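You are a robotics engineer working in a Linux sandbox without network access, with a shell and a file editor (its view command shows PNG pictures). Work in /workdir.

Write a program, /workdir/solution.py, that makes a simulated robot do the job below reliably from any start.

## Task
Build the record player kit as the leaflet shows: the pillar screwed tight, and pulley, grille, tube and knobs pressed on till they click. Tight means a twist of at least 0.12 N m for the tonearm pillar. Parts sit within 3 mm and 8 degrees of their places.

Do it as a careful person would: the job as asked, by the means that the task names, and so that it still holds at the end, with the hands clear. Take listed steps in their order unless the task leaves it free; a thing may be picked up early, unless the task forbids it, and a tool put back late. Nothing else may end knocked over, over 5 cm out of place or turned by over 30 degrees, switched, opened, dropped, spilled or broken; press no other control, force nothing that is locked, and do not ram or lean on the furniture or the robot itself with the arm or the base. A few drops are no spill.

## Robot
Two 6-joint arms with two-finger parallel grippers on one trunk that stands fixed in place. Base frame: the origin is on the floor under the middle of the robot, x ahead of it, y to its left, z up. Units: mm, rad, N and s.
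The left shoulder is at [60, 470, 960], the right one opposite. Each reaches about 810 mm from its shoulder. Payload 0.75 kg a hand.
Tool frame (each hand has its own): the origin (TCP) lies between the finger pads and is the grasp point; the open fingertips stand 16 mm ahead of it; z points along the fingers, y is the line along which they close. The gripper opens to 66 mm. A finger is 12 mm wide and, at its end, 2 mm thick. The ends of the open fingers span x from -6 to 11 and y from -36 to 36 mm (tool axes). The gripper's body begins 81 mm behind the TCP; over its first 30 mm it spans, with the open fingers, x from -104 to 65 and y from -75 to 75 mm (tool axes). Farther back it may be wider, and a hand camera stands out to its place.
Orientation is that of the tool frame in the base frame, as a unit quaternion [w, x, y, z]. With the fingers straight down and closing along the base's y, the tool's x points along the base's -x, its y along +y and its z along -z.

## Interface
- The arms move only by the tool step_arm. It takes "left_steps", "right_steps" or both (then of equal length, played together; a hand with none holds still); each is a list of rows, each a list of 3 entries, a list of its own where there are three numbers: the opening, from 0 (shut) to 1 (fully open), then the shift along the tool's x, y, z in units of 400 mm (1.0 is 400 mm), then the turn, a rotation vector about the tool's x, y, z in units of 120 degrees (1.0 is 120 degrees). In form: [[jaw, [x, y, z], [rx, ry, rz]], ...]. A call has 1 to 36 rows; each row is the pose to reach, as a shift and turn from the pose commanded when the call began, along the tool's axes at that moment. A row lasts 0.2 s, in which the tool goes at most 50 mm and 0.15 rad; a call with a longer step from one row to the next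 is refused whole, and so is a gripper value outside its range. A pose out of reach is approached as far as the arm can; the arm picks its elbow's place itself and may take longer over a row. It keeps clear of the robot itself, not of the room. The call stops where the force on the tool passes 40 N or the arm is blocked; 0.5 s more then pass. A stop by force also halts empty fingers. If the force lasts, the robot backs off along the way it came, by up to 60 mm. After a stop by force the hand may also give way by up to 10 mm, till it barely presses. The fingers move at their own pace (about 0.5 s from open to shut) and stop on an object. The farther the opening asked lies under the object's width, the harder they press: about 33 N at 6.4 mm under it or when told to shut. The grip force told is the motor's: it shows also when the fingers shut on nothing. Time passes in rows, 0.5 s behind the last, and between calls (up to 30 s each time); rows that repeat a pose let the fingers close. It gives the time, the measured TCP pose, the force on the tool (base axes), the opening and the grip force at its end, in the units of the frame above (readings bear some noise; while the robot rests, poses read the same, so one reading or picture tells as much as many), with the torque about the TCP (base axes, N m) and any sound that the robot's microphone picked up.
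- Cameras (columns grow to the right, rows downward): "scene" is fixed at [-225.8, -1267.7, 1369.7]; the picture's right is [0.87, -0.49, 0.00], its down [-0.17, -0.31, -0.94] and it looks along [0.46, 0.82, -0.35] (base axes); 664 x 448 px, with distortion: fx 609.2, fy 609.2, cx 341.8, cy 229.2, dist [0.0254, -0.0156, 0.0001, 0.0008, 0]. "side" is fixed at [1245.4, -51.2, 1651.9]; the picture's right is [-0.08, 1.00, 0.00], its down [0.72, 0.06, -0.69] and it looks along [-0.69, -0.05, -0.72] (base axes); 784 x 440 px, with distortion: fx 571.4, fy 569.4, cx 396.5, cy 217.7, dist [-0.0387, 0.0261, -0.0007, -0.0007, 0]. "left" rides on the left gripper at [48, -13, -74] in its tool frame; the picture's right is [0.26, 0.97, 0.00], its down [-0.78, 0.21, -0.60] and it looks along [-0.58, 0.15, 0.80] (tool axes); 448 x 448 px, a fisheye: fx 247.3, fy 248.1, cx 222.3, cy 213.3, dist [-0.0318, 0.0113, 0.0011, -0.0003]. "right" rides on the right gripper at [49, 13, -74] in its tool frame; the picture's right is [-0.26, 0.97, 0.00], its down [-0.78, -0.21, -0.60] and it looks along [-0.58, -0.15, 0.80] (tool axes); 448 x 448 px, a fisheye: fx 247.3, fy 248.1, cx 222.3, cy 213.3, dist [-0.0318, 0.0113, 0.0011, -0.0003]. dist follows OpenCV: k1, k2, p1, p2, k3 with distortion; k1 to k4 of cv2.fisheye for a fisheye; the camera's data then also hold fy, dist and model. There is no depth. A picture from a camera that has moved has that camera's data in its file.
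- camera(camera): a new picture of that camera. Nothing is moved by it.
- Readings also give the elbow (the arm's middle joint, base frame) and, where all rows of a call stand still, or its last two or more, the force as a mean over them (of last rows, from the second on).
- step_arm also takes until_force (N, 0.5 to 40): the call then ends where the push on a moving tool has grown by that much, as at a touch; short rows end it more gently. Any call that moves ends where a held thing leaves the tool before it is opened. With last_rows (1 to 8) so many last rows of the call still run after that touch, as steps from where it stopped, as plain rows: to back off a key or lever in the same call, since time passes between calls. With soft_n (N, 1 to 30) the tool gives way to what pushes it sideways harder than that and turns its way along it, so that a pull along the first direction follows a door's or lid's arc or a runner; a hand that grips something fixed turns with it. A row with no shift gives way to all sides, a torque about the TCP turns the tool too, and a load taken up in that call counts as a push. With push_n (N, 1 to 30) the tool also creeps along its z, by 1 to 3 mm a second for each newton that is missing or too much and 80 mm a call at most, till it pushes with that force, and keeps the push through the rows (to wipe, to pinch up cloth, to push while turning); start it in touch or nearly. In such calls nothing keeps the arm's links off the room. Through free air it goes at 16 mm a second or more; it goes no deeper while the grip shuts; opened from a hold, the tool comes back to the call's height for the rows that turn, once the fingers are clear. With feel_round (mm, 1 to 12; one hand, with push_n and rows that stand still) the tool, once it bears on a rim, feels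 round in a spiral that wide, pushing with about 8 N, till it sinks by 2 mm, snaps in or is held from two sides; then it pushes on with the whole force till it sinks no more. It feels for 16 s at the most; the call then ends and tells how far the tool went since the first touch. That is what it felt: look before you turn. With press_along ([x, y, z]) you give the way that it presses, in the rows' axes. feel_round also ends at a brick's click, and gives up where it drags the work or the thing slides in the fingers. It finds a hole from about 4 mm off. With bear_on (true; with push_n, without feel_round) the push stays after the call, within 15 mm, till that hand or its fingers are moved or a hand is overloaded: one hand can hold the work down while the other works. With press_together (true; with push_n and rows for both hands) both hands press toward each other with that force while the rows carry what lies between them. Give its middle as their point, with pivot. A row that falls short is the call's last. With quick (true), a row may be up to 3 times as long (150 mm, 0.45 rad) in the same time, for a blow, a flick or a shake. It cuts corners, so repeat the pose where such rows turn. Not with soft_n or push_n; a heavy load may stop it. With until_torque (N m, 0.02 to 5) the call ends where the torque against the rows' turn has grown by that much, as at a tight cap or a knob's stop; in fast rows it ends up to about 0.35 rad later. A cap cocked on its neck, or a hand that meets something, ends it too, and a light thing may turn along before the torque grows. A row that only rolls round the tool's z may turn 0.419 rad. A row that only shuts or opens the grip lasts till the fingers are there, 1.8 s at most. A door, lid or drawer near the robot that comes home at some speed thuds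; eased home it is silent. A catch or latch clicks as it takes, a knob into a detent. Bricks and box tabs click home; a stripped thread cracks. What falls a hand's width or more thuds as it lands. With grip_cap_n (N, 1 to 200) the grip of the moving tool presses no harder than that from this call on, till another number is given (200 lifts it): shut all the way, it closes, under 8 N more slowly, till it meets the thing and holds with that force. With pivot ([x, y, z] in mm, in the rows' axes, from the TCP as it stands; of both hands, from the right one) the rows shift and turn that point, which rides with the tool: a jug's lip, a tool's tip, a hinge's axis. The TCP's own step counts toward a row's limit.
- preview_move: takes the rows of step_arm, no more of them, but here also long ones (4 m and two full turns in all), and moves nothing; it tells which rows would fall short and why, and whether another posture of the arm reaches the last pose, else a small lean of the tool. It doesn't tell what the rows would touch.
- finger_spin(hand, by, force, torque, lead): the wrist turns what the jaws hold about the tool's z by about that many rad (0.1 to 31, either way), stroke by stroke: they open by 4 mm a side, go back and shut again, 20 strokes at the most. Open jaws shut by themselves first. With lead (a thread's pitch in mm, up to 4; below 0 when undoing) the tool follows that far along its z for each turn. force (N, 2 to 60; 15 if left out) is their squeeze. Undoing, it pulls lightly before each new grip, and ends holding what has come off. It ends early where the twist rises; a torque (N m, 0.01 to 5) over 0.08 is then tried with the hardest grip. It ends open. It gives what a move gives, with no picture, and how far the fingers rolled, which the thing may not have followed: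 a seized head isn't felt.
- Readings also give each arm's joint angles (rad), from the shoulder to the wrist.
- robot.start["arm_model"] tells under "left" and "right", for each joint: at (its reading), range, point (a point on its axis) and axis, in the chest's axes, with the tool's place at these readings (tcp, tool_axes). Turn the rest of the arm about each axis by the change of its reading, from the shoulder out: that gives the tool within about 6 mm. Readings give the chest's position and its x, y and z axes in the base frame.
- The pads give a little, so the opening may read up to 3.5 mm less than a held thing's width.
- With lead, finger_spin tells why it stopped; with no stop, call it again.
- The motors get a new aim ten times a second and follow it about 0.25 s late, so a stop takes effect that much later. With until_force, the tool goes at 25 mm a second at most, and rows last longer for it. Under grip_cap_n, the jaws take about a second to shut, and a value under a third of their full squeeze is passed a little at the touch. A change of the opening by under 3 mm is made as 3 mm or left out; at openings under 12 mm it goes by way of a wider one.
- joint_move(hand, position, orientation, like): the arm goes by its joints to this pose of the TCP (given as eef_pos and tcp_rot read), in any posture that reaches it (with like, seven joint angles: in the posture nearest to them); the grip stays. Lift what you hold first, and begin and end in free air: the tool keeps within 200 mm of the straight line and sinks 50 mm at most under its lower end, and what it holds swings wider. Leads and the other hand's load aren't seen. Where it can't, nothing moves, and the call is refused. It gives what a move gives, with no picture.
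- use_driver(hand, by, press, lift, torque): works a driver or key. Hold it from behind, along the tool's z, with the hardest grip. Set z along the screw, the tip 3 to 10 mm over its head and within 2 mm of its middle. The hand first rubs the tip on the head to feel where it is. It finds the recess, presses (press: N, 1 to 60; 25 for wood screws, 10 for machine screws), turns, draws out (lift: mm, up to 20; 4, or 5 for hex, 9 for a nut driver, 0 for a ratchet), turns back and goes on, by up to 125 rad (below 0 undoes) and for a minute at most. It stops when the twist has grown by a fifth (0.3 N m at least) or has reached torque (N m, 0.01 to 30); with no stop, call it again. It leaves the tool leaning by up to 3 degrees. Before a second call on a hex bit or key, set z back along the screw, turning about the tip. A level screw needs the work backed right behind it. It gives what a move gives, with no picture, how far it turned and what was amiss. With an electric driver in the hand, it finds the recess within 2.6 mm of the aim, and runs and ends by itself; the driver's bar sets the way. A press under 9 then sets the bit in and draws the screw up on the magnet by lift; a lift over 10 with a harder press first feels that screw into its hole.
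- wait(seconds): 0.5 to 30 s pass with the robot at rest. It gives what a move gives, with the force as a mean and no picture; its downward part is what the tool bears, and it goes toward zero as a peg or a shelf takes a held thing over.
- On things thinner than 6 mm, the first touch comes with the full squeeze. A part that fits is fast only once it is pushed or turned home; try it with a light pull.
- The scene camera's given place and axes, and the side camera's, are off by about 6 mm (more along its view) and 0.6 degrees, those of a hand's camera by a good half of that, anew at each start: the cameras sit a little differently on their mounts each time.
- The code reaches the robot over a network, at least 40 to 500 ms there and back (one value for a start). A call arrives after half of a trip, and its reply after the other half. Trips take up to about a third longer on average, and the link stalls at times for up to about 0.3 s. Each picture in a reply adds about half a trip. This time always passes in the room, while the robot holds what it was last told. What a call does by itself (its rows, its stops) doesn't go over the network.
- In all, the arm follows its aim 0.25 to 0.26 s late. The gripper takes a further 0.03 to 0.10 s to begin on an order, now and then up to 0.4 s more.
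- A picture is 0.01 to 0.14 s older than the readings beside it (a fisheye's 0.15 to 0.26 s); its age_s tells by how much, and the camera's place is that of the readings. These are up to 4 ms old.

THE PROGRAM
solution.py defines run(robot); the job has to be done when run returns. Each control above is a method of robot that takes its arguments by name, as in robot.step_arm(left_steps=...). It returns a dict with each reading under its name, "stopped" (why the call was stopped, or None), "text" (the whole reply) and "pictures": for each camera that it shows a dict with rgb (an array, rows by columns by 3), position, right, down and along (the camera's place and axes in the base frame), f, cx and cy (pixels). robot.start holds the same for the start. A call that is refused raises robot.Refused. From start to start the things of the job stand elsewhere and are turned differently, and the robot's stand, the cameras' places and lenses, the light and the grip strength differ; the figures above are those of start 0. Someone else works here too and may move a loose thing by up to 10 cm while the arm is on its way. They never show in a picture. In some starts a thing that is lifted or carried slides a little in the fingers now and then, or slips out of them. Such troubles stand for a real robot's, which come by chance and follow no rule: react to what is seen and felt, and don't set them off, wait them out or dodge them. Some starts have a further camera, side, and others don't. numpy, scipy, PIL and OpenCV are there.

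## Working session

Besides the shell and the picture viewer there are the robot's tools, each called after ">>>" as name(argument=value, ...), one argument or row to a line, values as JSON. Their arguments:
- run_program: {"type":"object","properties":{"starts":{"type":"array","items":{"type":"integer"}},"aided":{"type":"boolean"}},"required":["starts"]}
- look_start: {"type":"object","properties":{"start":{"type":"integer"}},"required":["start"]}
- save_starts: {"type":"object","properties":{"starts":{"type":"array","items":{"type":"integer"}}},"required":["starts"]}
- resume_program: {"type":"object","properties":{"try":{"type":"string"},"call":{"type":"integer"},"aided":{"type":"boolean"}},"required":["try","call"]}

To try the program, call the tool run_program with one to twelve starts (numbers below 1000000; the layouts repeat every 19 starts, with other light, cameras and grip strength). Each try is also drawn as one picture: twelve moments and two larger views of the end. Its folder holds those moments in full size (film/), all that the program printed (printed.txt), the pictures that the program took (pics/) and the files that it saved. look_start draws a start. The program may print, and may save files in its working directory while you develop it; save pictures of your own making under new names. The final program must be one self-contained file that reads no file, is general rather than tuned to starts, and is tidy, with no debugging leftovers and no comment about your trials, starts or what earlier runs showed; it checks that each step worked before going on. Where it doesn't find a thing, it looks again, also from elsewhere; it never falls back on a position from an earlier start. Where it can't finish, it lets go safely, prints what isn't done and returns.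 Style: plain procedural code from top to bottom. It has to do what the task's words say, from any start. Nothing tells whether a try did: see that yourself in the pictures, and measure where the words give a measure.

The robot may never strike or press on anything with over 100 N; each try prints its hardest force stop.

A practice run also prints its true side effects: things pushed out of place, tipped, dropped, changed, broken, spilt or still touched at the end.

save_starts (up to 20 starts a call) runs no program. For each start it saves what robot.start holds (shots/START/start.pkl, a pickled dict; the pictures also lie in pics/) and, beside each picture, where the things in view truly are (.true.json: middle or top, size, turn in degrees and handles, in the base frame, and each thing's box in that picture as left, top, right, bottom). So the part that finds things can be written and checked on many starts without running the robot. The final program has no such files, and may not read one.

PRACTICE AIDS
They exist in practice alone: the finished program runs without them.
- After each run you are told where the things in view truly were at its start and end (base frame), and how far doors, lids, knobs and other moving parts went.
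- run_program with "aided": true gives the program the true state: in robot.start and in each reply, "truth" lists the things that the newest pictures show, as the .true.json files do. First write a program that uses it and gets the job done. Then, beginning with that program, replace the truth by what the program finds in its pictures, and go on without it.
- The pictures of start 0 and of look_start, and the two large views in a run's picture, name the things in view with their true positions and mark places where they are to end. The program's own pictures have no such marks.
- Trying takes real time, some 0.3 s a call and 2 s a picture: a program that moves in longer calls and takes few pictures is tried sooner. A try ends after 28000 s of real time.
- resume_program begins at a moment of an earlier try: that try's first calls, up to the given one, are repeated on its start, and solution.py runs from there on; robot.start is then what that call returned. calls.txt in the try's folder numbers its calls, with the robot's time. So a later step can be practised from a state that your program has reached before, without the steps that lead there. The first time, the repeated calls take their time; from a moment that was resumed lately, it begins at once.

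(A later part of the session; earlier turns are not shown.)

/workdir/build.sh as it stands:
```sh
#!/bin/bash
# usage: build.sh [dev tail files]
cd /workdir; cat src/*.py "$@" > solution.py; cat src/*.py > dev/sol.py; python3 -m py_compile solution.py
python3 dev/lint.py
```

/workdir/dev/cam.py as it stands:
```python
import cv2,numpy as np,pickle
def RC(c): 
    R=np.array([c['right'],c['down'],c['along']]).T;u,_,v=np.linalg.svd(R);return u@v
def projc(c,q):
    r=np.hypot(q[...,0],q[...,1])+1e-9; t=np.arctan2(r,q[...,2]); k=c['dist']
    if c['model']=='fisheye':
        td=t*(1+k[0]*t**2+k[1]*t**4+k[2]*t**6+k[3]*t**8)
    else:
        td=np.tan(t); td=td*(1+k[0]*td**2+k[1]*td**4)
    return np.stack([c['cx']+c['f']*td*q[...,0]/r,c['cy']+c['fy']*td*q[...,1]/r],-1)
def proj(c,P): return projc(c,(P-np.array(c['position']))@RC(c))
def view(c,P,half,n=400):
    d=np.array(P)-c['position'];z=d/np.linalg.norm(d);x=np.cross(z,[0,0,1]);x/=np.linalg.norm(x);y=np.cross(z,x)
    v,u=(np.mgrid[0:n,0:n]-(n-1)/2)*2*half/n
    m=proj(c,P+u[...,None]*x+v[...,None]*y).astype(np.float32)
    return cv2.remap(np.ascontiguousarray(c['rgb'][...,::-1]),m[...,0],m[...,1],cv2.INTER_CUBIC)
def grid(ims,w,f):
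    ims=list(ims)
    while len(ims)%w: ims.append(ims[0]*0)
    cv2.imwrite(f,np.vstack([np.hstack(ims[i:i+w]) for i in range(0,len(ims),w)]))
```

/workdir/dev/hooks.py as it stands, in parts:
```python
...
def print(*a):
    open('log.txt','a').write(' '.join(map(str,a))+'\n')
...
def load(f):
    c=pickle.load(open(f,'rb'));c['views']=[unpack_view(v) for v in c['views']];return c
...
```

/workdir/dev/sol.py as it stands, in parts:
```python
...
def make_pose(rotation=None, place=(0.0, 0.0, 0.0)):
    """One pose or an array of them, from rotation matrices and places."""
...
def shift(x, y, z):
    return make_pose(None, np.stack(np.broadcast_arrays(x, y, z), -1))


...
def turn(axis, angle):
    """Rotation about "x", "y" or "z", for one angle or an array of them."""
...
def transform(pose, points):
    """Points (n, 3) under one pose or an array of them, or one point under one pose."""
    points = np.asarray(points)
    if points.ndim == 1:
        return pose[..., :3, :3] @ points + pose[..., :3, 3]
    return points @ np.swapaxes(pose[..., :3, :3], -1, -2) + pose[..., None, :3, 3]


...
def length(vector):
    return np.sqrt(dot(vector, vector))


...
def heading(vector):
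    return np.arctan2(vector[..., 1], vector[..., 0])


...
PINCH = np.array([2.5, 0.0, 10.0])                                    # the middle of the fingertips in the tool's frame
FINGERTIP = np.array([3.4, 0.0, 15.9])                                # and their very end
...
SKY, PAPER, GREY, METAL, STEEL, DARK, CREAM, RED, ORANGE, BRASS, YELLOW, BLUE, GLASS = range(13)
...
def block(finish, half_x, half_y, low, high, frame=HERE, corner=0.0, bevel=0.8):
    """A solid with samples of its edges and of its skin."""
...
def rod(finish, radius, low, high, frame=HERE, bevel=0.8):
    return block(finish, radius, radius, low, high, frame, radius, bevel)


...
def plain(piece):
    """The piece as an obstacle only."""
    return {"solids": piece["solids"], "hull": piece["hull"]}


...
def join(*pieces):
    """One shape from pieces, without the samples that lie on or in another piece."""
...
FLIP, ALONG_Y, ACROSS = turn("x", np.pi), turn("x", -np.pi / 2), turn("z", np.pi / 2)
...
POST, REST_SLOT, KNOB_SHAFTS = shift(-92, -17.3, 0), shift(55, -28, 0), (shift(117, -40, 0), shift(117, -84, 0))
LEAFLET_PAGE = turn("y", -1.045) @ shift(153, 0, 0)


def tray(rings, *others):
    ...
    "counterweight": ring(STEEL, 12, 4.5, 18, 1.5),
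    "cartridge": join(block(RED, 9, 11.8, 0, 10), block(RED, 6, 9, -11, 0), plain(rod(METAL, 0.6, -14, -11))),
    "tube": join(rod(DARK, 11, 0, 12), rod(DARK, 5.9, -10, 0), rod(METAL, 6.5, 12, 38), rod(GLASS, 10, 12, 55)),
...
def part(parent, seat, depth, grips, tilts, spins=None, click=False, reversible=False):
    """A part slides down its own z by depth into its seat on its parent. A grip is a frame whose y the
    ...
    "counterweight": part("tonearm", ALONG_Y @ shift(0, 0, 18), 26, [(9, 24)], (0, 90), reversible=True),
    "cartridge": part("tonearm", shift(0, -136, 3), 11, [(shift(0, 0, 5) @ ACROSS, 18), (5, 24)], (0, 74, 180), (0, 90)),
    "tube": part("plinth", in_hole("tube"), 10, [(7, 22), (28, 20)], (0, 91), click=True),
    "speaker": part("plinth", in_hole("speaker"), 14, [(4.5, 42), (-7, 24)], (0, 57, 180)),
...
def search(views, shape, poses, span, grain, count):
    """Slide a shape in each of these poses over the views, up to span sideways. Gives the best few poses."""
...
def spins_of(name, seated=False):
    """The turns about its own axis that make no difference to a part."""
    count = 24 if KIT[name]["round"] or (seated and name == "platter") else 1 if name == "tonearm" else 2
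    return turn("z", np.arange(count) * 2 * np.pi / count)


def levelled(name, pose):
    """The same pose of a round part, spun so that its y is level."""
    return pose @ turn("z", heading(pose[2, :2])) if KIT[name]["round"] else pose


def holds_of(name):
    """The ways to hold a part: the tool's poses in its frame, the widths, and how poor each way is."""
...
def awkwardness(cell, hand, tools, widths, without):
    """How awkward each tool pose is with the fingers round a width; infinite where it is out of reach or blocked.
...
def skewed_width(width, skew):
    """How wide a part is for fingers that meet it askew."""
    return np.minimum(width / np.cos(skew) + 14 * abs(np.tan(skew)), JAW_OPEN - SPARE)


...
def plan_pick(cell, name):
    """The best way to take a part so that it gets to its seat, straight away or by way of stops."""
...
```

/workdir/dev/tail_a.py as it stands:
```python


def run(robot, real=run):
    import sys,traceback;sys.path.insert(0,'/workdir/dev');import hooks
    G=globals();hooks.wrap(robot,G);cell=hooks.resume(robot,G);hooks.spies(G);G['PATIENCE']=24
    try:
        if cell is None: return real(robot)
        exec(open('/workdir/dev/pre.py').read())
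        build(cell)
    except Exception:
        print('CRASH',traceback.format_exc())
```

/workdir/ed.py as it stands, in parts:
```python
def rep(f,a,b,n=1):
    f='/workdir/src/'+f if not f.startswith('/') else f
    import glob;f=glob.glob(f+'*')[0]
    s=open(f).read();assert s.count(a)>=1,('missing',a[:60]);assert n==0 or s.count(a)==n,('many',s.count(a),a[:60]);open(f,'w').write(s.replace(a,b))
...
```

```bash
cd /workdir && cat src/10_arm.py | sed -n 1,200p
```

```text
"""Builds the record player kit in the order of its leaflet.

The hand cameras are calibrated on the plinth, the parts are found by fitting their outlines, and the
plinth is slid into reach. Each part is then picked up, stood upright or handed over where that is
needed, put in its place and checked. Units are mm, rad and N; poses are 4 x 4 matrices.
"""
import contextlib
import itertools
from collections import Counter

import cv2
import numpy as np
from scipy.linalg import block_diag
from scipy.spatial.transform import Rotation

HANDS = ("left", "right")
OTHER = {"left": "right", "right": "left"}
UP = np.array([0.0, 0.0, 1.0])


class Setback(Exception):
    """A step did not work out."""


# ---------------------------------------------------------------- poses

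def make_pose(rotation=None, place=(0.0, 0.0, 0.0)):
    """One pose or an array of them, from rotation matrices and places."""
    rotation = np.eye(3) if rotation is None else np.asarray(rotation)
    place = np.asarray(place, float)
    pose = np.zeros(np.broadcast_shapes(rotation.shape[:-2], place.shape[:-1]) + (4, 4))
    pose[..., :3, :3] = rotation
    pose[..., :3, 3] = place
    pose[..., 3, 3] = 1.0
    return pose


def shift(x, y, z):
    return make_pose(None, np.stack(np.broadcast_arrays(x, y, z), -1))


def offset(pose, vector):
    """The pose shifted along the base's axes."""
    return make_pose(None, vector) @ pose


def turn(axis, angle):
    """Rotation about "x", "y" or "z", for one angle or an array of them."""
    angle = np.asarray(angle, float)
    i, j = {"x": (1, 2), "y": (2, 0), "z": (0, 1)}[axis]
    pose = np.tile(np.eye(4), angle.shape + (1, 1))
    pose[..., i, i] = pose[..., j, j] = np.cos(angle)
    pose[..., j, i] = np.sin(angle)
    pose[..., i, j] = -np.sin(angle)
    return pose


def from_twist(twist):
    """The pose given by a rotation vector and a shift."""
    return make_pose(cv2.Rodrigues(np.array(twist[:3], float))[0], twist[3:6])


def to_twist(pose):
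    return np.concatenate([Rotation.from_matrix(pose[..., :3, :3]).as_rotvec(), pose[..., :3, 3]], -1)


def inverse(pose):
    back = np.swapaxes(pose[..., :3, :3], -1, -2)
    return make_pose(back, -(back @ pose[..., :3, 3:])[..., 0])


def transform(pose, points):
    """Points (n, 3) under one pose or an array of them, or one point under one pose."""
    points = np.asarray(points)
    if points.ndim == 1:
        return pose[..., :3, :3] @ points + pose[..., :3, 3]
    return points @ np.swapaxes(pose[..., :3, :3], -1, -2) + pose[..., None, :3, 3]


def dot(a, b):
    return np.einsum("...i,...i->...", a, b)


def length(vector):
    return np.sqrt(dot(vector, vector))


def unit(vector):
    return vector / (length(vector)[..., None] + 1e-9)


def heading(vector):
    return np.arctan2(vector[..., 1], vector[..., 0])


def tool_pose(place, bearing=0.0, lean=0.0, spin=0.0, roll=0.0):
    """Fingers down, then leaning toward the bearing and spun about their own axis."""
    return (make_pose(None, place) @ turn("z", bearing) @ turn("y", np.pi - np.asarray(lean))
            @ turn("x", roll) @ turn("z", spin))


# ---------------------------------------------------------------- arm model

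UPPER_ARM, ELBOW_CROOK, FOREARM, HAND = np.hypot(300, 60), np.arctan2(60, 300), 300.0, 199.6
JOINT_LOW = np.array([-2.0, -0.9, 0.33, -2.3, 0.3, -2.8])
JOINT_HIGH = np.array([2.0, 1.205, 2.7, 2.3, 2.1, 2.8])
JOINT_FRICTION = np.array([4.0, 13.0, 9.0, 2.5, 3.0, 5.0]) / 1000    # rad by which a joint trails its aim
JOINT_SAG = np.array([0.0, 2.8, 3.3, 13.0, 13.0, 60.0]) / 1000        # rad per N m of the arm's own weight
JOINT_STIFFNESS = np.array([43.0, 265.0, 227.0, 78.0, 37.0, 10.4])    # N m per rad
PINCH = np.array([2.5, 0.0, 10.0])                                    # the middle of the fingertips in the tool's frame
FINGERTIP = np.array([3.4, 0.0, 15.9])                                # and their very end


def arm_frames(joints):
    """The frames of the six joints and of the tool, seen from the shoulder."""
    q = np.moveaxis(np.asarray(joints), -1, 0)
    links = (turn("z", q[0]), turn("y", q[1]), shift(60, 0, 300) @ turn("y", q[2]),
             shift(0, 0, FOREARM) @ turn("z", q[3]), turn("y", q[4]), turn("z", q[5]), shift(0, 0, HAND))
    return list(itertools.accumulate(links, np.matmul))


def solve_joints(pose):
    """The joints that give a tool pose seen from the shoulder; a straight arm where it is too far."""
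    wrist = pose[..., :3, 3] - HAND * pose[..., :3, 2]
    bend = np.arccos(np.clip((dot(wrist, wrist) - UPPER_ARM ** 2 - FOREARM ** 2) / (2 * UPPER_ARM * FOREARM), -1, 1))
    rise = (np.arctan2(length(wrist[..., :2]), wrist[..., 2])
            - np.arctan2(FOREARM * np.sin(bend), UPPER_ARM + FOREARM * np.cos(bend)))
    rest = turn("y", -rise - bend) @ turn("z", -heading(wrist)) @ pose
    return np.stack([heading(wrist), rise - ELBOW_CROOK, bend + ELBOW_CROOK, heading(rest[..., :3, 2]),
                     np.arccos(np.clip(rest[..., 2, 2], -1, 1)), np.arctan2(rest[..., 2, 1], -rest[..., 2, 0])], -1)


def tool_at(arm, joints):
    """Where the tool truly is at these joint readings."""
    return arm["base"] @ arm_frames(joints + arm["offsets"])[-1]


def joints_for(arm, pose):
    """The joint readings at which the tool truly has this pose."""
    return solve_joints(inverse(arm["base"]) @ pose) - arm["offsets"]


def within_limits(joints):
    """Whether the joints are in range, with the hand's housing clear of the forearm."""
    folded = (joints[..., 4] > 1.7) & (np.abs(joints[..., 5]) > 2.2)
    return np.all((joints > JOINT_LOW) & (joints < JOINT_HIGH), -1) & ~folded


def jacobian(joints, point=(0.0, 0.0, 0.0), frame=6):
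    """How each joint moves a point that is fixed in one of the arm's frames (3 x 6, mm per rad)."""
    frames = np.array(arm_frames(joints))
    axes = frames[np.arange(6), :3, [2, 1, 1, 2, 1, 2]]
    moves = np.cross(axes, transform(frames[frame], point) - frames[:6, :3, 3])
    return moves.T * (np.arange(6) <= frame)


def sag(arm, joints):
    """How far the joints must be aimed past their readings to bear the arm's weight and to give its push."""
    weights = ((7.8, (36, 0, 180), 1), (7.4, (0, 0, 150), 2), (8.8, (-5, 0, 80), 5))
    own = sum(weight * jacobian(joints, point, frame)[2] for weight, point, frame in weights)
    return (own * JOINT_SAG + arm["push"] @ jacobian(joints + arm["offsets"], PINCH) / JOINT_STIFFNESS) / 1000


# ---------------------------------------------------------------- motion

JAW_OPEN = 66.0


def read_pose(reply, hand):
    w, x, y, z = reply[hand + "_tcp_rot"]
    return make_pose(Rotation.from_quat([x, y, z, w]).as_matrix(), reply[hand + "_eef_pos"])


def camera_pose(picture):
    axes = np.array([picture["right"], picture["down"], picture["along"]]).T
    return make_pose(Rotation.from_matrix(axes).as_matrix(), picture["position"])


def new_arm(robot, hand):
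    """What is known of an arm before it is calibrated."""
    start = robot.start
    shoulder = make_pose(None, np.round(np.add(start["chest position"], start["arm_model"][hand]["point"][1])))
    picture = start["pictures"].get(hand) or robot.camera(camera=hand)["pictures"][hand]
    mount = inverse(read_pose(start, hand)) @ camera_pose(picture)
    return {"hand": hand, "shoulder": shoulder, "given_mount": mount, "base": shoulder, "mount": mount,
            "offsets": np.zeros(6), "errors": np.zeros(17), "jaw": JAW_OPEN, "push": np.zeros(3),
            "aim": solve_joints(inverse(shoulder) @ read_pose(start, hand)), "way": np.zeros(6), "drift": np.inf,
            "gain": 0.003, "held": None, "parked": True}


def note_readings(cell, reply):
    cell["reply"] = reply
    if any(sound in str(reply.get("heard")) for sound in ("snap", "click")):
        cell["fast"][cell["at work"]] = True
    for hand in HANDS:
        arm = cell[hand]
        arm["read"] = read_pose(reply, hand)
        arm["joints"] = solve_joints(inverse(arm["shoulder"]) @ arm["read"])
        arm["tool"] = tool_at(arm, arm["joints"])
        arm["width"] = reply[hand + "_gripper_width"]
```

```bash
cd /workdir/dev && export OMP_NUM_THREADS=1 && cat > t37.py <<'E'
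from dv import *
import hooks,re,sol
for run in ('055_start17117','052_start13313'):
    d='../runs/'+run;L=open(d+'/log.txt').read()
    name='cartridge'
    n=re.search(r'== %s: call (\d+)'%name,L)[1]
    c=hooks.load(f'{d}/ck{n}.pkl');c['failed']=[]
    P=c['poses'][name];print(run,n,'\n',P,'tray',c['poses']['right tray'][:2,3],np.degrees(heading(c['poses']['right tray'][:3,0])))
    a=c['right'];print('bearing',np.degrees(heading(P[:3,3]-a['shoulder'][:3,3])),'dist',length((P-a['shoulder'])[:2,3]),'y heading',np.degrees(heading(P[:3,1])))
    holds,widths,poor=holds_of(name)
    for roll in (0,.1,-.1,.2,-.2,.3,-.3,.4,-.4):
        row=[]
        for skew in (-.7,-.5,-.35,-.2,0,.2,.35,.5,.7):
            pinches = levelled(name, P) @ spins_of(name) @ holds[:, None] @ shift(*PINCH)
            tools = make_pose((turn("z", skew) @ pinches@turn('x',roll))[..., :3, :3], pinches[..., :3, 3]) @ shift(*-PINCH)
            k=awkwardness(c,'right',tools,skewed_width(widths, np.hypot(skew,roll))[:, None],(name,))+poor[:,None]
            row.append(k.min())
        print('roll %.1f'%roll,np.array(row))
E
python3 t37.py
```

```text
Traceback (most recent call last):
  File "/workdir/dev/t37.py", line 8, in <module>
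    P=c['poses'][name];print(run,n,'\n',P,'tray',c['poses']['right tray'][:2,3],np.degrees(heading(c['poses']['right tray'][:3,0])))
      ~~~~~~~~~~^^^^^^
KeyError: 'cartridge'
```

```bash
cd /workdir && cat src/10_arm.py | sed -n 200,320p; cat src/50_moving.py
```

```text
        arm["width"] = reply[hand + "_gripper_width"]
        arm["load"], arm["twist"] = reply[hand + "_ft_force"][2], reply[hand + "_torque"][2]


def jump(cell, hand, joints):
    """Go to these joints by an absolute move, after which the arm's aim is known exactly. Close to
    the other arm the robot refuses such a move, and then all stays as it is."""
    arm, robot = cell[hand], cell["robot"]
    aim = joints + sag(arm, joints)
    pose = arm["shoulder"] @ arm_frames(aim)[-1]
    x, y, z, w = Rotation.from_matrix(pose[:3, :3]).as_quat().tolist()
    mirror = np.array([-1, 1, 1, -1, 1, -1]) if hand == "left" else 1
    with contextlib.suppress(robot.Refused):
        reply = robot.joint_move(hand=hand, position=pose[:3, 3].tolist(), orientation=[w, x, y, z],
                                 like=np.insert(aim * mirror, 2, 0.0).tolist())
        arm["aim"], arm["way"], arm["drift"] = aim, np.sign(joints - arm["joints"]), 0
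        note_readings(cell, reply)


def short_steps(start, aims):
    """The aims, with more between them where a step is longer than a row may be."""
    steps, ahead = [start], list(aims)[::-1]
    while ahead:
        move = to_twist(inverse(arm_frames(steps[-1])[-1]) @ arm_frames(ahead[-1])[-1])
        if length(move[:3]) < (0.146 if np.abs(np.delete(move, 2)).max() > 1e-9 else 0.41) and length(move[3:]) < 49:
            steps.append(ahead.pop())
        else:
            ahead.append((steps[-1] + ahead[-1]) / 2)
    return np.array(steps[1:])


def play(cell, hand, aims, **options):
    """Aim an arm's joints row by row. Tells whether all rows ran in full. The true aim drifts a little
    from the reckoned one with each call, and by an unknown way when a call is cut short."""
    arm = cell[hand]
    steps = short_steps(arm["aim"], np.clip(aims, JOINT_LOW - 0.2, JOINT_HIGH + [0.2, 0.01, 0.2, 0.2, 0.08, 0.2]))
    for chunk in np.array_split(steps, -(-len(steps) // 36)):
        moves = to_twist(inverse(arm_frames(arm["aim"])[-1]) @ arm_frames(chunk)[-1])
        rows = [[float(np.clip(arm["jaw"] / JAW_OPEN, 0, 1)), (move[3:] / 400).tolist(), (move[:3] / np.radians(120)).tolist()]
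                for move in moves.round(8)]
        note_readings(cell, cell["robot"].step_arm(**{hand + "_steps": rows}, **options))
        stopped = bool(cell["reply"]["stopped"] or options)
        cut_short = stopped or "out of reach" in cell["reply"]["text"]
        arm["aim"] = arm["joints"] + sag(arm, arm["joints"]) * (not stopped) if cut_short else chunk[-1]
        arm["drift"] += np.inf if cut_short else 1
        check_hold(cell, hand)
        if cut_short:
            return False
    return True


def check_hold(cell, hand):
    """Make sure that the fingers still stand as far apart as the part in them is wide."""
    arm = cell[hand]
    if arm["held"]:
        cell["last seen"][arm["held"]] = arm["tool"][:3, 3]
        if not -4.5 < arm["width"] - arm["grip"] < 3 or "left the tool" in str(cell["reply"]["stopped"]):
            raise Setback(f"the {arm['held']} is not held as it should be")


def aims_along(arm, path, afresh=False):
    """The aims that lead the joints along a path in spite of their sag and friction. Unless they start afresh,
    they keep whatever lead the aim has on the joints beyond these two."""
    aims, last = [], arm["joints"]
    lead = 0 if afresh else arm["aim"] - last - sag(arm, last) - JOINT_FRICTION * arm["way"]
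    for joints in path:
        arm["way"] = np.clip(arm["way"] + (joints - last) / 0.0004, -1, 1)
        aims.append(joints + lead + sag(arm, joints) + JOINT_FRICTION * arm["way"])
        last = joints
    return aims


def paced(path, pace):
    """Rows along a finely given path of joints, up to pace mm long, that start and end gently."""
    poses = arm_frames(path)[-1]
    moves = to_twist(inverse(poses[:-1]) @ poses[1:])
    clock = np.r_[0, np.cumsum(np.maximum(length(moves[:, :3]) / 0.135, length(moves[:, 3:]) / pace) + 1e-9)]
    rows = np.arange(1, int(clock[-1]) + 4)
    speeds = np.minimum(np.minimum(rows / 2, (rows[::-1] / 3) ** 2), 1)
    return np.transpose([np.interp(np.cumsum(speeds) / speeds.sum() * clock[-1], clock, joint) for joint in path.T])


def straight_path(arm, goal, count=21):
    """Joints along the straight way from where the tool is to a goal."""
    twist = to_twist(inverse(arm["tool"]) @ goal)
    return joints_for(arm, np.array([arm["tool"] @ from_twist(twist * share) for share in np.linspace(0, 1, count)]))


def glide(cell, hand, goal, pace=20, afresh=False):
    """Lead the tool straight to a pose. Tells whether nothing stopped it."""
    arm = cell[hand]
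    return play(cell, hand, aims_along(arm, paced(straight_path(arm, goal), pace), afresh))


def steer(cell, hand, goal, point, axis, pace, force):
    """Edge a point of the tool along an axis to its goal, a step at a time, once the wrist has brought it in line.
    It gives up where the tool bears down with some force or falls behind. Gives how far the point still has to go."""
    arm, ease, across = cell[hand], np.array([0, 0, 0.02, 1, 1, 0]), np.eye(3) - np.outer(axis, axis)
    miss = transform(goal, point) - transform(arm["tool"], point)
    due, free_loads, lining_up = miss @ axis, [max(arm["load"], 2)], 6
    while 0.6 < miss @ axis < due + 12 - 10 * axis[2] and arm["load"] < np.median(free_loads) + force:
        lining_up = (lining_up - 1) * (length(across @ miss) > 3)
        before, stride = miss @ axis, np.clip(miss @ axis, 1.5, pace) * (lining_up <= 0)
        moves = across @ jacobian(arm["joints"] + arm["offsets"], point)
        sideways = 0.45 * ease * (np.linalg.solve(moves * ease @ moves.T + 200 * np.eye(3), across @ miss) @ moves)
        onward = joints_for(arm, offset(arm["tool"], stride * axis)) - arm["joints"]
        due -= stride if play(cell, hand, [arm["aim"] + onward + np.clip(sideways, -0.01, 0.01)]) else np.inf
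        miss = transform(goal, point) - transform(arm["tool"], point)
        if before - miss @ axis > 0.6 * stride:
            free_loads.append(arm["load"])
    return miss @ axis


def park_joints(arm):
    side = np.sign(arm["shoulder"][1, 3])
    return joints_for(arm, tool_pose([350, 520 * side, 1000], 0.17 * side))


# ---------------------------------------------------------------- moving and looking

OVERHEAD = TABLE + 105    # no loose thing stands as high as this


def clearance(solids, tools, points, enough):
    """How near the points of each tool pose come to the solids, up to a distance that is enough."""
    cloud = transform(tools, points).reshape(-1, 3)
    least = np.full(len(cloud), float(enough))
    extents = dot(np.abs(solids["frame"][:, :3, :3]), solids["half"][:, None]) + enough
    lows, highs = solids["frame"][:, :3, 3] - extents, solids["frame"][:, :3, 3] + extents
    x, y, z = cloud.T.copy()
    for index in np.flatnonzero(np.all((lows < cloud.max(0, initial=-1e9)) & (highs > cloud.min(0, initial=1e9)), 1)):
        low, high = lows[index], highs[index]
        close = np.flatnonzero((z < high[2]) & (x > low[0]) & (x < high[0]) & (y > low[1]) & (y < high[1]))
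        least[close] = np.minimum(least[close], gaps(solids[index:index + 1], cloud[close])[0])
    return least.reshape(len(tools), len(points)).min(1)


def carried_points(arm):
    """Points of the hand and of the part in it."""
    held = [transform(arm["held pose"], shape_of(arm["held"])["hull"][::skip] * [share, share, 1])
            for skip, share in ((1, 1), (3, 0.7), (4, 0.4), (9, 0.15)) if arm["held"]]
    return np.vstack([hand_points(max(arm["jaw"], arm["width"])), *held])


def swing(cell, hand, joints):
    """Go through free air to these joints, in an arch that is high enough."""
    arm = cell[hand]
    share = np.linspace(0, 1, 41)[:, None]
    rise = np.clip(np.sin(np.pi * share) * 1.4, 0, 1)
    onward = (1 - np.cos(np.pi * np.clip(1.3 * share - 0.15, 0, 1))) / 2
    points, solids = carried_points(arm), obstacles(cell)
    for lift in (0, 0.05, 0.1, 0.16, 0.24, 0.35):
        path = arm["joints"] + onward * (joints - arm["joints"]) + rise * lift * np.array([0, -1, 0, 0, 0.6, 0])
        tools = tool_at(arm, path)
        room = np.minimum(clearance(solids, tools, points, 30), transform(tools, points)[..., 2].min(1) - TABLE - 30)
        if np.all(room >= np.minimum(np.where(share[:, 0] < 0.5, room[0], room[-1]) - 2 + 25 * rise[:, 0] ** 2, 25)):
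            break
    play(cell, hand, aims_along(arm, paced(path, 30 if arm["held"] else 45), afresh=True))
    if arm["drift"] > 6:
        jump(cell, hand, joints)
    if length((tool_at(arm, joints) - arm["tool"])[:3, 3]) > 60:
        raise Setback(f"the {hand} arm was held up on its way")


def park(cell, hand):
    if not cell[hand]["parked"]:
        swing(cell, hand, park_joints(cell[hand]))
    cell[hand]["parked"] = True


def travel(cell, hand, joints):
    """Go to these joints, with the other arm out of the way."""
    park(cell, OTHER[hand])
    cell[hand]["parked"] = False
    swing(cell, hand, joints)


def hold_still(cell, hand, rows, **options):
    play(cell, hand, [cell[hand]["aim"]] * rows, **options)


def look(cell, hand):
    """A new view from a hand's camera, taken once the arm is at rest."""
    arm = cell[hand]
    for _ in range(4):
        before = arm["read"]
        hold_still(cell, hand, 1)
        if length(arm["read"][:3, 3] - before[:3, 3]) < 1:
            break
    return make_view(arm, cell["robot"].camera(camera=hand)["pictures"][hand])


def viewpoints(cell, hand, places, distances):
    """Joints from which the camera may look at some places, the lines of sight, and which of these are free."""
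    arm, count = cell[hand], 2500
    draw = cell["dice"].uniform
    tools = tool_pose(np.zeros(3), draw(-np.pi, np.pi, count), draw(0, 0.85, count), draw(-np.pi, np.pi, count))
    target = arm["mount"][:3, 3] + draw(*distances, (count, 1)) * [-0.25, 0, 0.97]
    tools[:, :3, 3] = cell["dice"].choice(places, count) - dot(tools[:, :3, :3], target[:, None])
    joints, points = joints_for(arm, tools), hand_points(JAW_OPEN)
    good = within_limits(joints) & (joints[:, 2] > 0.5) & (transform(tools, points)[..., 2].min(1) > OVERHEAD)
    good[good] = clearance(obstacles(cell), tools[good], points, 30) > 25
    cameras = tools[good] @ arm["mount"]
    pixels = lens(arm["open view"], transform(inverse(cameras), places))
    return joints[good], cameras[:, None, :3, 3] - places, sample(cv2.erode(arm["open view"]["free"], np.ones((41, 41)), borderValue=0), pixels)


def visit(cell, hand, stations):
    """Look from each of these sets of joints, the nearest first, with the fingers open."""
    arm, stations = cell[hand], list(stations)
    arm["jaw"] = JAW_OPEN
    while stations:
        travel(cell, hand, stations.pop(np.argmin([length((joints - arm["joints"]) * [2, 2, 1, 1, 1, 1]) for joints in stations])))
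        yield look(cell, hand)


def look_over(cell, hand, places, count, sides=ring_round(2 * UP, 1)):
    """Views that together show these places closely and from these sides."""
    joints, sights, free = viewpoints(cell, hand, places, (150, 300))
    solids, centre = obstacles(cell), places.mean(0, keepdims=True)
    screened = hidden(solids[gaps(solids, centre)[:, 0] > 2], centre + sights.mean(1), centre.repeat(len(joints), 0))
    worth = np.maximum(unit(sights) @ unit(sides).T, 0) ** 8 * (free * (200 / length(sights)) ** 2 / (1 + screened[:, None]))[..., None]
    chosen = []
    for _ in range(min(count, len(joints))):
        way = length(joints[:, None] - np.vstack([cell[hand]["joints"], joints[chosen]])).min(1)
        gain = (np.sqrt(worth + worth[chosen].sum(0)) - np.sqrt(worth[chosen].sum(0))).sum((1, 2))
        chosen.append((gain / (10 + way)).argmax())
    return list(visit(cell, hand, joints[chosen]))


def calibrate(cell, hand):
    """Find the plinth, look at it in very different postures, and solve for the arm's errors."""
    arm = cell[hand]
    side = np.sign(arm["shoulder"][1, 3])
    for x, y, spin in ((480, 110, 0.0), (430, 50, 0.6), (510, 200, -0.6), (380, 160, 0.0)):
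        arm["open view"] = next(visit(cell, hand, [joints_for(arm, tool_pose([x, y * side, 1040], -0.7 * side, 0.35, spin))]))
        if learn_from(cell, arm["open view"]):
            break
    else:
        raise Setback("the plinth doesn't show")
    joints = viewpoints(cell, hand, transform(cell["poses"]["plinth"], 40 * level(np.arange(6.0))), (200, 320))[0]
    joints, chosen = joints[np.abs(joints[:, 5]) < 2], [arm["joints"]]
    for _ in range(6):
        chosen.append(joints[length((joints[:, None] - np.array(chosen)) * [2, 1, 1, 1, 2, 0.6]).min(1).argmax()])
    for view in visit(cell, hand, chosen[1:]):
        learn_from(cell, view)
    steady = np.median([view["rgb"] for view in cell["views"] if view["hand"] == hand], 0)
    fingers = dict(view, rgb=steady, pose=HERE, free=np.ones_like(view["free"]))
    arm["fingertips"] = refine([fingers], fingertip_shape(), inverse(arm["mount"]), stiffness(0.004, 3), reaches=(10, 6, 3, 2, 1.5))[0]
    solve_calibration(cell)


def nearest_hand(cell, place):
    return min(HANDS, key=lambda hand: length(place - cell[hand]["shoulder"][:3, 3]))


def active_hand(cell, place):
    """The hand that is at work, or else the one nearer to a place."""
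    return next((hand for hand in HANDS if not cell[hand]["parked"]), nearest_hand(cell, place))


def reachable_field(cell, hand):
    """Places all over the part of the table that a hand can work on."""
    places = FIELD[::8, ::8].reshape(-1, 3)
    return places[length(places - cell[hand]["shoulder"][:3, 3]) < 790]


def survey(cell):
    """Calibrate both arms, look over the table, and find everything on it."""
    poses = cell["poses"]
    for hand, side in zip(HANDS, (1, -1)):
        calibrate(cell, hand)
        places, tray = reachable_field(cell, hand), hand + " tray"
        places = places[(places[:, 0] > 320) & (gaps(obstacles(cell, ("left tray",)), places).min(0) > 0)]
        for view in look_over(cell, hand, places, 5):
            learn_from(cell, view)
        poses[tray] = find_furniture(cell, tray, cell["views"], (550, poses["plinth"][1, 3] + 310 * side, TABLE + TRAY_HEIGHT))
        poses["leaflet"] = find_furniture(cell, "leaflet", cell["views"], (730, poses["plinth"][1, 3], TABLE))
        for view in look_over(cell, hand, places[gaps(placed(SHAPES[tray]["solids"], poses[tray]), places)[0] < 70], 9):
            learn_from(cell, view)
    for name in ("left tray", "right tray", "leaflet"):
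        poses[name] = find_furniture(cell, name, cell["views"], poses[name][:3, 3])
    for least, name in itertools.product((1.5 * LIKELY, LIKELY), SEARCH_ORDER):
        if name not in poses:
            spot(cell, name, cell["views"], least)
    cell["views"].clear()


def examine(cell, name, pose):
    """Look closely at what seems to be a part, and at the hub and the pillar broadside. Gives its score and pose."""
    place = middle(name, pose)
    sides = ring_round(0 * UP, 1) @ pose[:3, :3].T if name in PINS else ring_round(1.2 * UP, 1)
    views = look_over(cell, nearest_hand(cell, place), ring_round(place, radius_of(name)), 4, sides)
    if not views:
        return 0.0, pose
    poses = [pose, find_at(cell, name, views, place)[1]]
    return polish(cell, name, views, best_of(cell, name, views, [pose for pose in poses if pose is not None])[1])


def spot(cell, name, views, least):
    """Note where some views show a part, if they do so with some least score."""
    best, found = least, None
    for score, pose in candidates(cell, name, views)[:3]:
        if best < CLEAR and (found is None or score > best / 2):
            score, pose = examine(cell, name, pose) if score < CLEAR or name in PINS else (score, pose)
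            best, found = (score, pose) if score > best else (best, found)
    if found is not None:
        if name in KNOBS:
            found = right_way_round(name, views, found, obstacles(cell))
        hull = transform(found, shape_of(name)["hull"])
        found = offset(found, np.clip((floor_at(cell, hull) - hull[:, 2]).max(), 0, 1.5) * UP)
        cell["poses"][name] = flipped(name, found) if name in EVEN_ENDED and found[2, 2] < 0 else found
```

```bash
cd /workdir/dev && export OMP_NUM_THREADS=1 && grep -n "cartridge" ../runs/055_start17117/log.txt | head -20 | cut -c1-200; grep -n "cartridge" ../runs/052_start13313/log.txt | head | cut -c1-200; ls ../shots | head -30; python3 - <<'E'
import json,glob
for L in range(19):
    seen={}
    for f in glob.glob(f'/workdir/shots/{L}/**/*.true.json',recursive=True):
        T=json.load(open(f));T=T if isinstance(T,list) else T.get('things',T)
        for t in T:
            if 'cartridge' in t['name']: seen=t
    print(L,{k:v for k,v in seen.items() if k in('centre','yaw','tilt','size')})
E
```

```text
9:  #140 spot cartridge at [ 718. -315.  750.] t74 true off [-3.  5.  0.] t73
242:  #1222 plan_pick cartridge right w24/43 pitch 22 lean 52 cost 9.0 at [ 718. -315.  750.] t74 true off [-3.  5.  0.] t73
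243:Setback: the fingers missed the cartridge
244:== cartridge: call 1236, clock 2080, cpu 135, real 2602
246:== cartridge: call 1239, clock 2087, cpu 136, real 2608
251:  #1269 candidates cartridge []
252:  #1269 spot cartridge NOT FOUND true [[834.0, -445.0, 749.0], 90]
253:== cartridge: call 1268, clock 2148, cpu 142, real 2663
254:  #1319 candidates cartridge []
255:  #1319 spot cartridge NOT FOUND true [[834.0, -445.0, 749.0], 90]
256:== cartridge: call 1318, clock 2230, cpu 143, real 2734
257:  #1400 candidates cartridge []
258:  #1400 spot cartridge NOT FOUND true [[834.0, -445.0, 749.0], 90]
259:== cartridge: call 1399, clock 2354, cpu 146, real 2836
260:  #1478 candidates cartridge []
261:  #1478 spot cartridge NOT FOUND true [[834.0, -445.0, 749.0], 90]
262:== cartridge: call 1477, clock 2480, cpu 149, real 2943
263:  #1557 candidates cartridge []
264:  #1557 spot cartridge NOT FOUND true [[834.0, -445.0, 749.0], 90]
265:== cartridge: call 1556, clock 2605, cpu 152, real 3044
11:  #157 spot cartridge at [ 744. -314.  748.] t75 true off [-4. -4. -0.] t74
177:  #1007 plan_pick cartridge right w24/30 pitch 120 lean 45 cost 12.6 at [ 744. -314.  748.] t75 true off [-4. -4. -0.] t74
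181:== cartridge: call 1033, clock 1392, cpu 162, real 2277
186:  #1053 plan_pick cartridge right w24/24 pitch 52 lean 22 cost 2.3 at [ 296. -296.  748.] t74 true off [-6. -1. -0.] t74
195:== cartridge: call 1122, clock 1537, cpu 176, real 2736
200:  #1157 inspect cartridge 0.51 at [ 55.5 -74.3  52.5] err [ 0.5 -0.1  1.4] TRUE [ 55.3 -75.   53. ] tilt 0
290:  #1583 inspect cartridge 0.60 at [ 55.9 -74.3  52.2] err [ 0.6 -0.2  1.1] TRUE [ 55.3 -75.   53. ] tilt 0
0
1
10
11
12
13
14
15
16
17
18
19
1901
1902
1918
2
3
3800
3801
3802
3803
3804
3805
3806
3807
3808
3809
3810
3811
3812
0 {'centre': [569.0, -262.0, 758.0], 'size': [18.0, 24.0, 24.0], 'yaw': -180.0, 'tilt': 0}
1 {'centre': [632.0, -304.0, 758.0], 'size': [18.0, 24.0, 24.0], 'yaw': -6.0, 'tilt': 0}
2 {'centre': [540.0, -376.0, 758.0], 'size': [18.0, 24.0, 24.0], 'yaw': -85.0, 'tilt': 0}
3 {'centre': [535.0, -361.0, 758.0], 'size': [18.0, 24.0, 24.0], 'yaw': 10.0, 'tilt': 0}
4 {'centre': [535.0, -319.0, 758.0], 'size': [18.0, 24.0, 24.0], 'yaw': 159.0, 'tilt': 0}
5 {'centre': [630.0, -226.0, 758.0], 'size': [18.0, 24.0, 24.0], 'yaw': -53.0, 'tilt': 0}
6 {'centre': [541.0, -364.0, 758.0], 'size': [18.0, 24.0, 24.0], 'yaw': -115.0, 'tilt': 0}
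7 {'centre': [705.0, -152.0, 748.0], 'size': [18.0, 24.0, 24.0], 'yaw': 15.0, 'tilt': 74}
8 {'centre': [590.0, -220.0, 760.0], 'size': [18.0, 24.0, 24.0], 'yaw': -90.0, 'tilt': 0}
9 {'centre': [590.0, -270.0, 760.0], 'size': [18.0, 24.0, 24.0], 'yaw': -90.0, 'tilt': 0}
10 {'centre': [536.0, -298.0, 758.0], 'size': [18.0, 24.0, 24.0], 'yaw': -92.0, 'tilt': 0}
11 {'centre': [632.0, -280.0, 758.0], 'size': [18.0, 24.0, 24.0], 'yaw': 78.0, 'tilt': 0}
12 {'centre': [625.0, -240.0, 758.0], 'size': [18.0, 24.0, 24.0], 'yaw': 169.0, 'tilt': 0}
13 {'centre': [740.0, -318.0, 748.0], 'size': [18.0, 24.0, 24.0], 'yaw': -29.0, 'tilt': 74}
14 {'centre': [620.0, -195.0, 751.0], 'size': [18.0, 24.0, 24.0], 'yaw': 69.0, 'tilt': 74}
15 {'centre': [555.0, -266.0, 758.0], 'size': [18.0, 24.0, 24.0], 'yaw': 0.0, 'tilt': 0}
16 {'centre': [552.0, -249.0, 758.0], 'size': [18.0, 24.0, 24.0], 'yaw': -11.0, 'tilt': 0}
17 {'centre': [715.0, -310.0, 750.0], 'size': [18.0, 24.0, 24.0], 'yaw': 151.0, 'tilt': 73}
18 {'centre': [677.0, -286.0, 758.0], 'size': [18.0, 24.0, 24.0], 'yaw': -11.0, 'tilt': 0}
```

```bash
cd /workdir/dev && export OMP_NUM_THREADS=1 && grep -n "^==" ../runs/055_start17117/log.txt | awk -F'call ' '$2+0>1150 && $2+0<1240'; grep -n "^==" ../runs/052_start13313/log.txt | awk -F'call ' '$2+0>950 && $2+0<1010'; sed -i "s/    n=re.search(r'== %s: call (\\\\d+)'%name,L)\[1\]/    n=re.findall(r'== counterweight: call (\\\\d+)',L.split('plan_pick cartridge')[0])[-1]/" t37.py; python3 t37.py
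```

```text
227:== tonearm: call 1153, clock 1932, cpu 119, real 2431
229:== tonearm: call 1162, clock 1947, cpu 125, real 2449
237:== counterweight: call 1202, clock 2012, cpu 126, real 2543
239:== tonearm: call 1211, clock 2028, cpu 133, real 2564
241:== tonearm: call 1221, clock 2052, cpu 134, real 2583
244:== cartridge: call 1236, clock 2080, cpu 135, real 2602
246:== cartridge: call 1239, clock 2087, cpu 136, real 2608
172:== counterweight: call 987, clock 1315, cpu 149, real 2190
174:== tonearm: call 996, clock 1328, cpu 158, real 2212
176:== tonearm: call 1006, clock 1354, cpu 160, real 2235
055_start17117 1202 
 [[  -0.3   -0.9   -0.4  717.5]
 [   0.2   -0.5    0.9 -313.1]
 [  -0.9    0.2    0.3  750.4]
 [   0.     0.     0.     1. ]] tray [ 554.3 -343.9] -0.31404185687236374
bearing 13.424754684384864 dist 675.9712607247143 y heading -151.946719751041
roll 0.0 [inf inf inf inf inf inf inf inf 7.3]
roll 0.1 [inf inf inf inf inf inf inf inf  6.]
roll -0.1 [inf inf inf inf inf inf inf inf 6.1]
roll 0.2 [inf inf inf inf inf inf inf 3.3 inf]
roll -0.2 [inf inf inf inf inf inf inf 3.4 inf]
roll 0.3 [inf inf inf inf inf inf 2.8 4.7 inf]
roll -0.3 [inf inf inf inf inf inf 3.3 4.6 inf]
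roll 0.4 [inf inf inf inf inf 4.2 4.2 inf inf]
roll -0.4 [8.7 inf inf inf inf 4.5 4.5 inf inf]
052_start13313 987 
 [[   0.2    0.5    0.9  745.3]
 [  -0.1    0.9   -0.5 -314.8]
 [  -1.     0.     0.3  748.8]
 [   0.     0.     0.     1. ]] tray [ 554.  -337.1] 0.23103826597369173
bearing 12.76036041723698 dist 702.6224928020864 y heading 61.979670823636816
roll 0.0 [inf inf inf inf inf 5.2 6.1 inf inf]
roll 0.1 [inf inf inf inf inf inf 6.2 inf inf]
roll -0.1 [inf inf inf inf 7.5 5.9 inf inf inf]
roll 0.2 [inf inf inf inf 7.4 inf inf inf inf]
roll -0.2 [inf inf inf inf 5.5 inf inf inf inf]
roll 0.3 [inf inf inf 6.1 inf inf inf inf inf]
roll -0.3 [inf inf inf 5.2 inf inf inf inf inf]
roll 0.4 [inf inf 5.6 5.1 inf inf inf inf inf]
roll -0.4 [inf inf 5.1 5.2 inf inf inf inf inf]
```

```bash
cd /workdir && export OMP_NUM_THREADS=1 && cp -r src src_055 && cat ed.py && cat dev/pre.py && python3 - <<'E'
from ed import *
rep('25','''    "cartridge": join(block(RED, 9, 11.8, 0, 10), block(RED, 6, 9, -11, 0), plain(rod(METAL, 0.6, -14, -11))),''',
'''    "cartridge": join(block(RED, 9, 11.8, 0, 10), block(RED, 6, 9, -11, 0), plain(rod(METAL, STYLUS_ROOM, -14, -11))),''')
rep('25','''LEAFLET_PAGE = turn("y", -1.045) @ shift(153, 0, 0)
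''','''LEAFLET_PAGE = turn("y", -1.045) @ shift(153, 0, 0)
STYLUS_ROOM = 3.0    # the fingers keep this far from the cartridge's stylus
''')
rep('25','''    "cartridge": part("tonearm", shift(0, -136, 3), 11, [(shift(0, 0, 5) @ ACROSS, 18), (5, 24)], (0, 74, 180), (0, 90)),''',
'''    "cartridge": part("tonearm", shift(0, -136, 3), 11, [(shift(0, 0, 5) @ ACROSS, 18), (5, 24)]
                      + [(shift(0, 6, -0.5) @ turn("x", angle), 21) for angle in np.radians([90, -90])], (0, 74, 180), (0, 90)),''')
E
./build.sh dev/tail_a.py; cd dev; cat > t38.py <<'E'
from dv import *
import hooks,re,sol
name='cartridge'
holds,widths,poor=holds_of(name)
for p in np.unique(poor[widths==21]):
    h=holds[(widths==21)&(poor==p)];print(p,len(h),sorted(set(np.degrees(np.arctan2(h[:,0,2],-h[:,1,2])).round())))
for run in ('055_start17117','052_start13313','050_start11407','050_start11414'):
    d='../runs/'+run;L=open(d+'/log.txt').read()
    n=re.findall(r'== counterweight: call (\d+)',L.split('plan_pick cartridge')[0])
    if not n: print(run,'moved early');continue
    c=hooks.load(f'{d}/ck{n[-1]}.pkl');c['failed']=[]
    t=time.time();r=plan_pick(c,name)
    print(run,r['hand'],r['width'],r['span'],r['cost'].round(1),'lean %.0f'%np.degrees(np.arccos(-r['tool'][2,2])),'pinch in part',transform(r['hold'],PINCH),'tip',transform(r['hold'],FINGERTIP),'%.1fs'%(time.time()-t),re.search('plan_pick cartridge.*',L)[0])
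E
python3 t38.py
```

```text
def rep(f,a,b,n=1):
    f='/workdir/src/'+f if not f.startswith('/') else f
    import glob;f=glob.glob(f+'*')[0]
    s=open(f).read();assert s.count(a)>=1,('missing',a[:60]);assert n==0 or s.count(a)==n,('many',s.count(a),a[:60]);open(f,'w').write(s.replace(a,b))
def fn(name,new):
    """replace top-level def by name in any src file"""
    import glob,re
    for f in sorted(glob.glob('/workdir/src/*.py')):
        s=open(f).read();m=re.search(r'^def '+name+r'\(.*?(?=\n\n\n|\Z)',s,re.S|re.M)
        if m:
            t=s[:m.start()]+new.strip('\n')+s[m.end():] if new.strip() else s[:m.start()-3]+s[m.end():]
            open(f,'w').write(t.rstrip('\n')+'\n');return
    raise KeyError(name)
_s=open('/workdir/dev/upto').read().strip()
if _s=='first':
    for _s in G['STEPS']:
        if _s not in cell['done']: break
if _s!='end':
    G['STEPS']=G['STEPS'][:G['STEPS'].index(_s)+1]
    G['EXPOSED']=set()
0.1 40 [np.float64(-180.0), np.float64(-173.0), np.float64(-172.0), np.float64(-165.0), np.float64(-158.0), np.float64(-157.0), np.float64(-150.0), np.float64(-142.0), np.float64(-135.0), np.float64(-128.0), np.float64(-120.0), np.float64(-83.0), np.float64(-82.0), np.float64(-38.0), np.float64(-22.0), np.float64(23.0), np.float64(38.0), np.float64(82.0), np.float64(83.0), np.float64(120.0), np.float64(128.0), np.float64(135.0), np.float64(142.0), np.float64(150.0), np.float64(158.0), np.float64(165.0), np.float64(172.0), np.float64(180.0)]
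0.25 16 [np.float64(-150.0), np.float64(-142.0), np.float64(-135.0), np.float64(-128.0), np.float64(-120.0), np.float64(120.0), np.float64(128.0), np.float64(135.0), np.float64(142.0), np.float64(150.0)]
0.7999999999999999 36 [np.float64(-180.0), np.float64(-172.0), np.float64(-165.0), np.float64(-158.0), np.float64(-157.0), np.float64(-150.0), np.float64(-142.0), np.float64(-38.0), np.float64(-30.0), np.float64(-23.0), np.float64(-22.0), np.float64(-15.0), np.float64(-8.0), np.float64(-7.0), np.float64(-0.0), np.float64(7.0), np.float64(15.0), np.float64(23.0), np.float64(30.0), np.float64(38.0), np.float64(142.0), np.float64(150.0), np.float64(158.0), np.float64(165.0), np.float64(172.0), np.float64(180.0)]
2.1 34 [np.float64(-157.0), np.float64(-142.0), np.float64(-53.0), np.float64(-52.0), np.float64(-45.0), np.float64(-38.0), np.float64(-30.0), np.float64(-23.0), np.float64(-22.0), np.float64(-15.0), np.float64(-8.0), np.float64(-7.0), np.float64(-0.0), np.float64(7.0), np.float64(15.0), np.float64(23.0), np.float64(30.0), np.float64(38.0), np.float64(45.0), np.float64(52.0), np.float64(53.0), np.float64(142.0), np.float64(158.0)]
055_start17117 right 24 43.17105956008936 9.0 lean 52 pinch in part [1.5 0.  8.7] tip [-1.6  0.   3.6] 1.6s plan_pick cartridge right w24/43 pitch 22 lean 52 cost 9.0 at [ 718. -315.  750.] t74 true off [-3.  5.  0.] t73
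052_start13313 right 21 21.0 12.7 lean 40 pinch in part [ 4.4  9.3 -0.5] tip [ 0.2  5.  -0.5] 1.4s plan_pick cartridge right w24/30 pitch 120 lean 45 cost 12.6 at [ 744. -314.  748.] t75 true off [-4. -4. -0.] t74
050_start11407 left 24 24.0 4.7 lean 2 pinch in part [1.4 0.  5.4] tip [-4.5  0.   4.7] 2.3s plan_pick cartridge left w24/24 pitch 75 lean 2 cost 4.7 at [264. 184. 748.] t74 true off [-0.  2. -0.] t74
050_start11414 right 18 18.0 2.5 lean 44 pinch in part [-0.  -2.   8.5] tip [0.  0.2 2.9] 0.1s plan_pick cartridge right w18/18 pitch 30 lean 44 cost 1.5 at [ 622. -189.  751.] t74 true off [-2. -6. -0.] t74
```

```bash
cd /workdir && export OMP_NUM_THREADS=1 && cp src_055/25_kit.py src/ && python3 - <<'E'
from ed import *
rep('25','''    "cartridge": part("tonearm", shift(0, -136, 3), 11, [(shift(0, 0, 5) @ ACROSS, 18), (5, 24)], (0, 74, 180), (0, 90)),''',
'''    "cartridge": part("tonearm", shift(0, -136, 3), 11, [(shift(0, 0, 5) @ ACROSS, 18), (5, 24)]
                      + [(shift(0, 1.4, -0.5) @ turn("x", angle), 29) for angle in np.radians([45, -135])], (0, 74, 180), (0, 90)),''')
E
./build.sh dev/tail_a.py; cd dev; sed -i 's/==21/==29/g; s/;print(p,len(h),sorted.*/;print(p,len(h))/' t38.py; python3 t38.py; grep -n "^==" ../runs/055_start17117/log.txt | head -8;  grep -n "^==" ../runs/050_start11417/log.txt | head -8; grep -n "^==" ../runs/052_start13313/log.txt | head -8; cat upto
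```

```text
0.1 96
0.25 96
0.7999999999999999 96
2.1 96
055_start17117 right 29 49.70835585875733 8.7 lean 33 pinch in part [ 2.4 -0.8  1.7] tip [-1.9  2.1 -1.2] 2.6s plan_pick cartridge right w24/43 pitch 22 lean 52 cost 9.0 at [ 718. -315.  750.] t74 true off [-3.  5.  0.] t73
052_start13313 right 29 29.0 11.8 lean 35 pinch in part [ 5.1  2.9 -2. ] tip [-0.7  1.9 -1. ] 2.6s plan_pick cartridge right w24/30 pitch 120 lean 45 cost 12.6 at [ 744. -314.  748.] t75 true off [-4. -4. -0.] t74
050_start11407 left 24 24.0 4.7 lean 2 pinch in part [1.4 0.  5.4] tip [-4.5  0.   4.7] 3.5s plan_pick cartridge left w24/24 pitch 75 lean 2 cost 4.7 at [264. 184. 748.] t74 true off [-0.  2. -0.] t74
050_start11414 right 18 18.0 2.5 lean 44 pinch in part [-0.  -2.   8.5] tip [0.  0.2 2.9] 0.1s plan_pick cartridge right w18/18 pitch 30 lean 44 cost 1.5 at [ 622. -189.  751.] t74 true off [-2. -6. -0.] t74
1:== survey: call 2, clock 5, cpu 1, real 3
24:== plinth: call 195, clock 374, cpu 74, real 461
29:== plinth: call 220, clock 421, cpu 75, real 505
34:== plinth: call 245, clock 465, cpu 77, real 552
38:== plinth: call 271, clock 508, cpu 79, real 608
45:== motor: call 294, clock 544, cpu 81, real 641
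47:== motor: call 296, clock 550, cpu 81, real 647
49:== motor: call 306, clock 564, cpu 82, real 660
1:== survey: call 2, clock 4, cpu 1, real 4
23:== plinth: call 181, clock 293, cpu 104, real 633
28:== plinth: call 207, clock 334, cpu 106, real 681
33:== plinth: call 233, clock 365, cpu 108, real 728
38:== motor: call 261, clock 401, cpu 113, real 770
46:== motor: call 299, clock 446, cpu 115, real 821
48:== motor: call 308, clock 459, cpu 115, real 833
58:== bush: call 345, clock 514, cpu 117, real 920
1:== survey: call 2, clock 3, cpu 1, real 2
25:== plinth: call 198, clock 328, cpu 106, real 610
30:== plinth: call 226, clock 374, cpu 108, real 657
34:== plinth: call 253, clock 409, cpu 110, real 700
43:== motor: call 292, clock 456, cpu 111, real 754
45:== motor: call 301, clock 471, cpu 112, real 767
54:== bush: call 338, clock 528, cpu 113, real 840
56:== bush: call 347, clock 541, cpu 114, real 852
end
```

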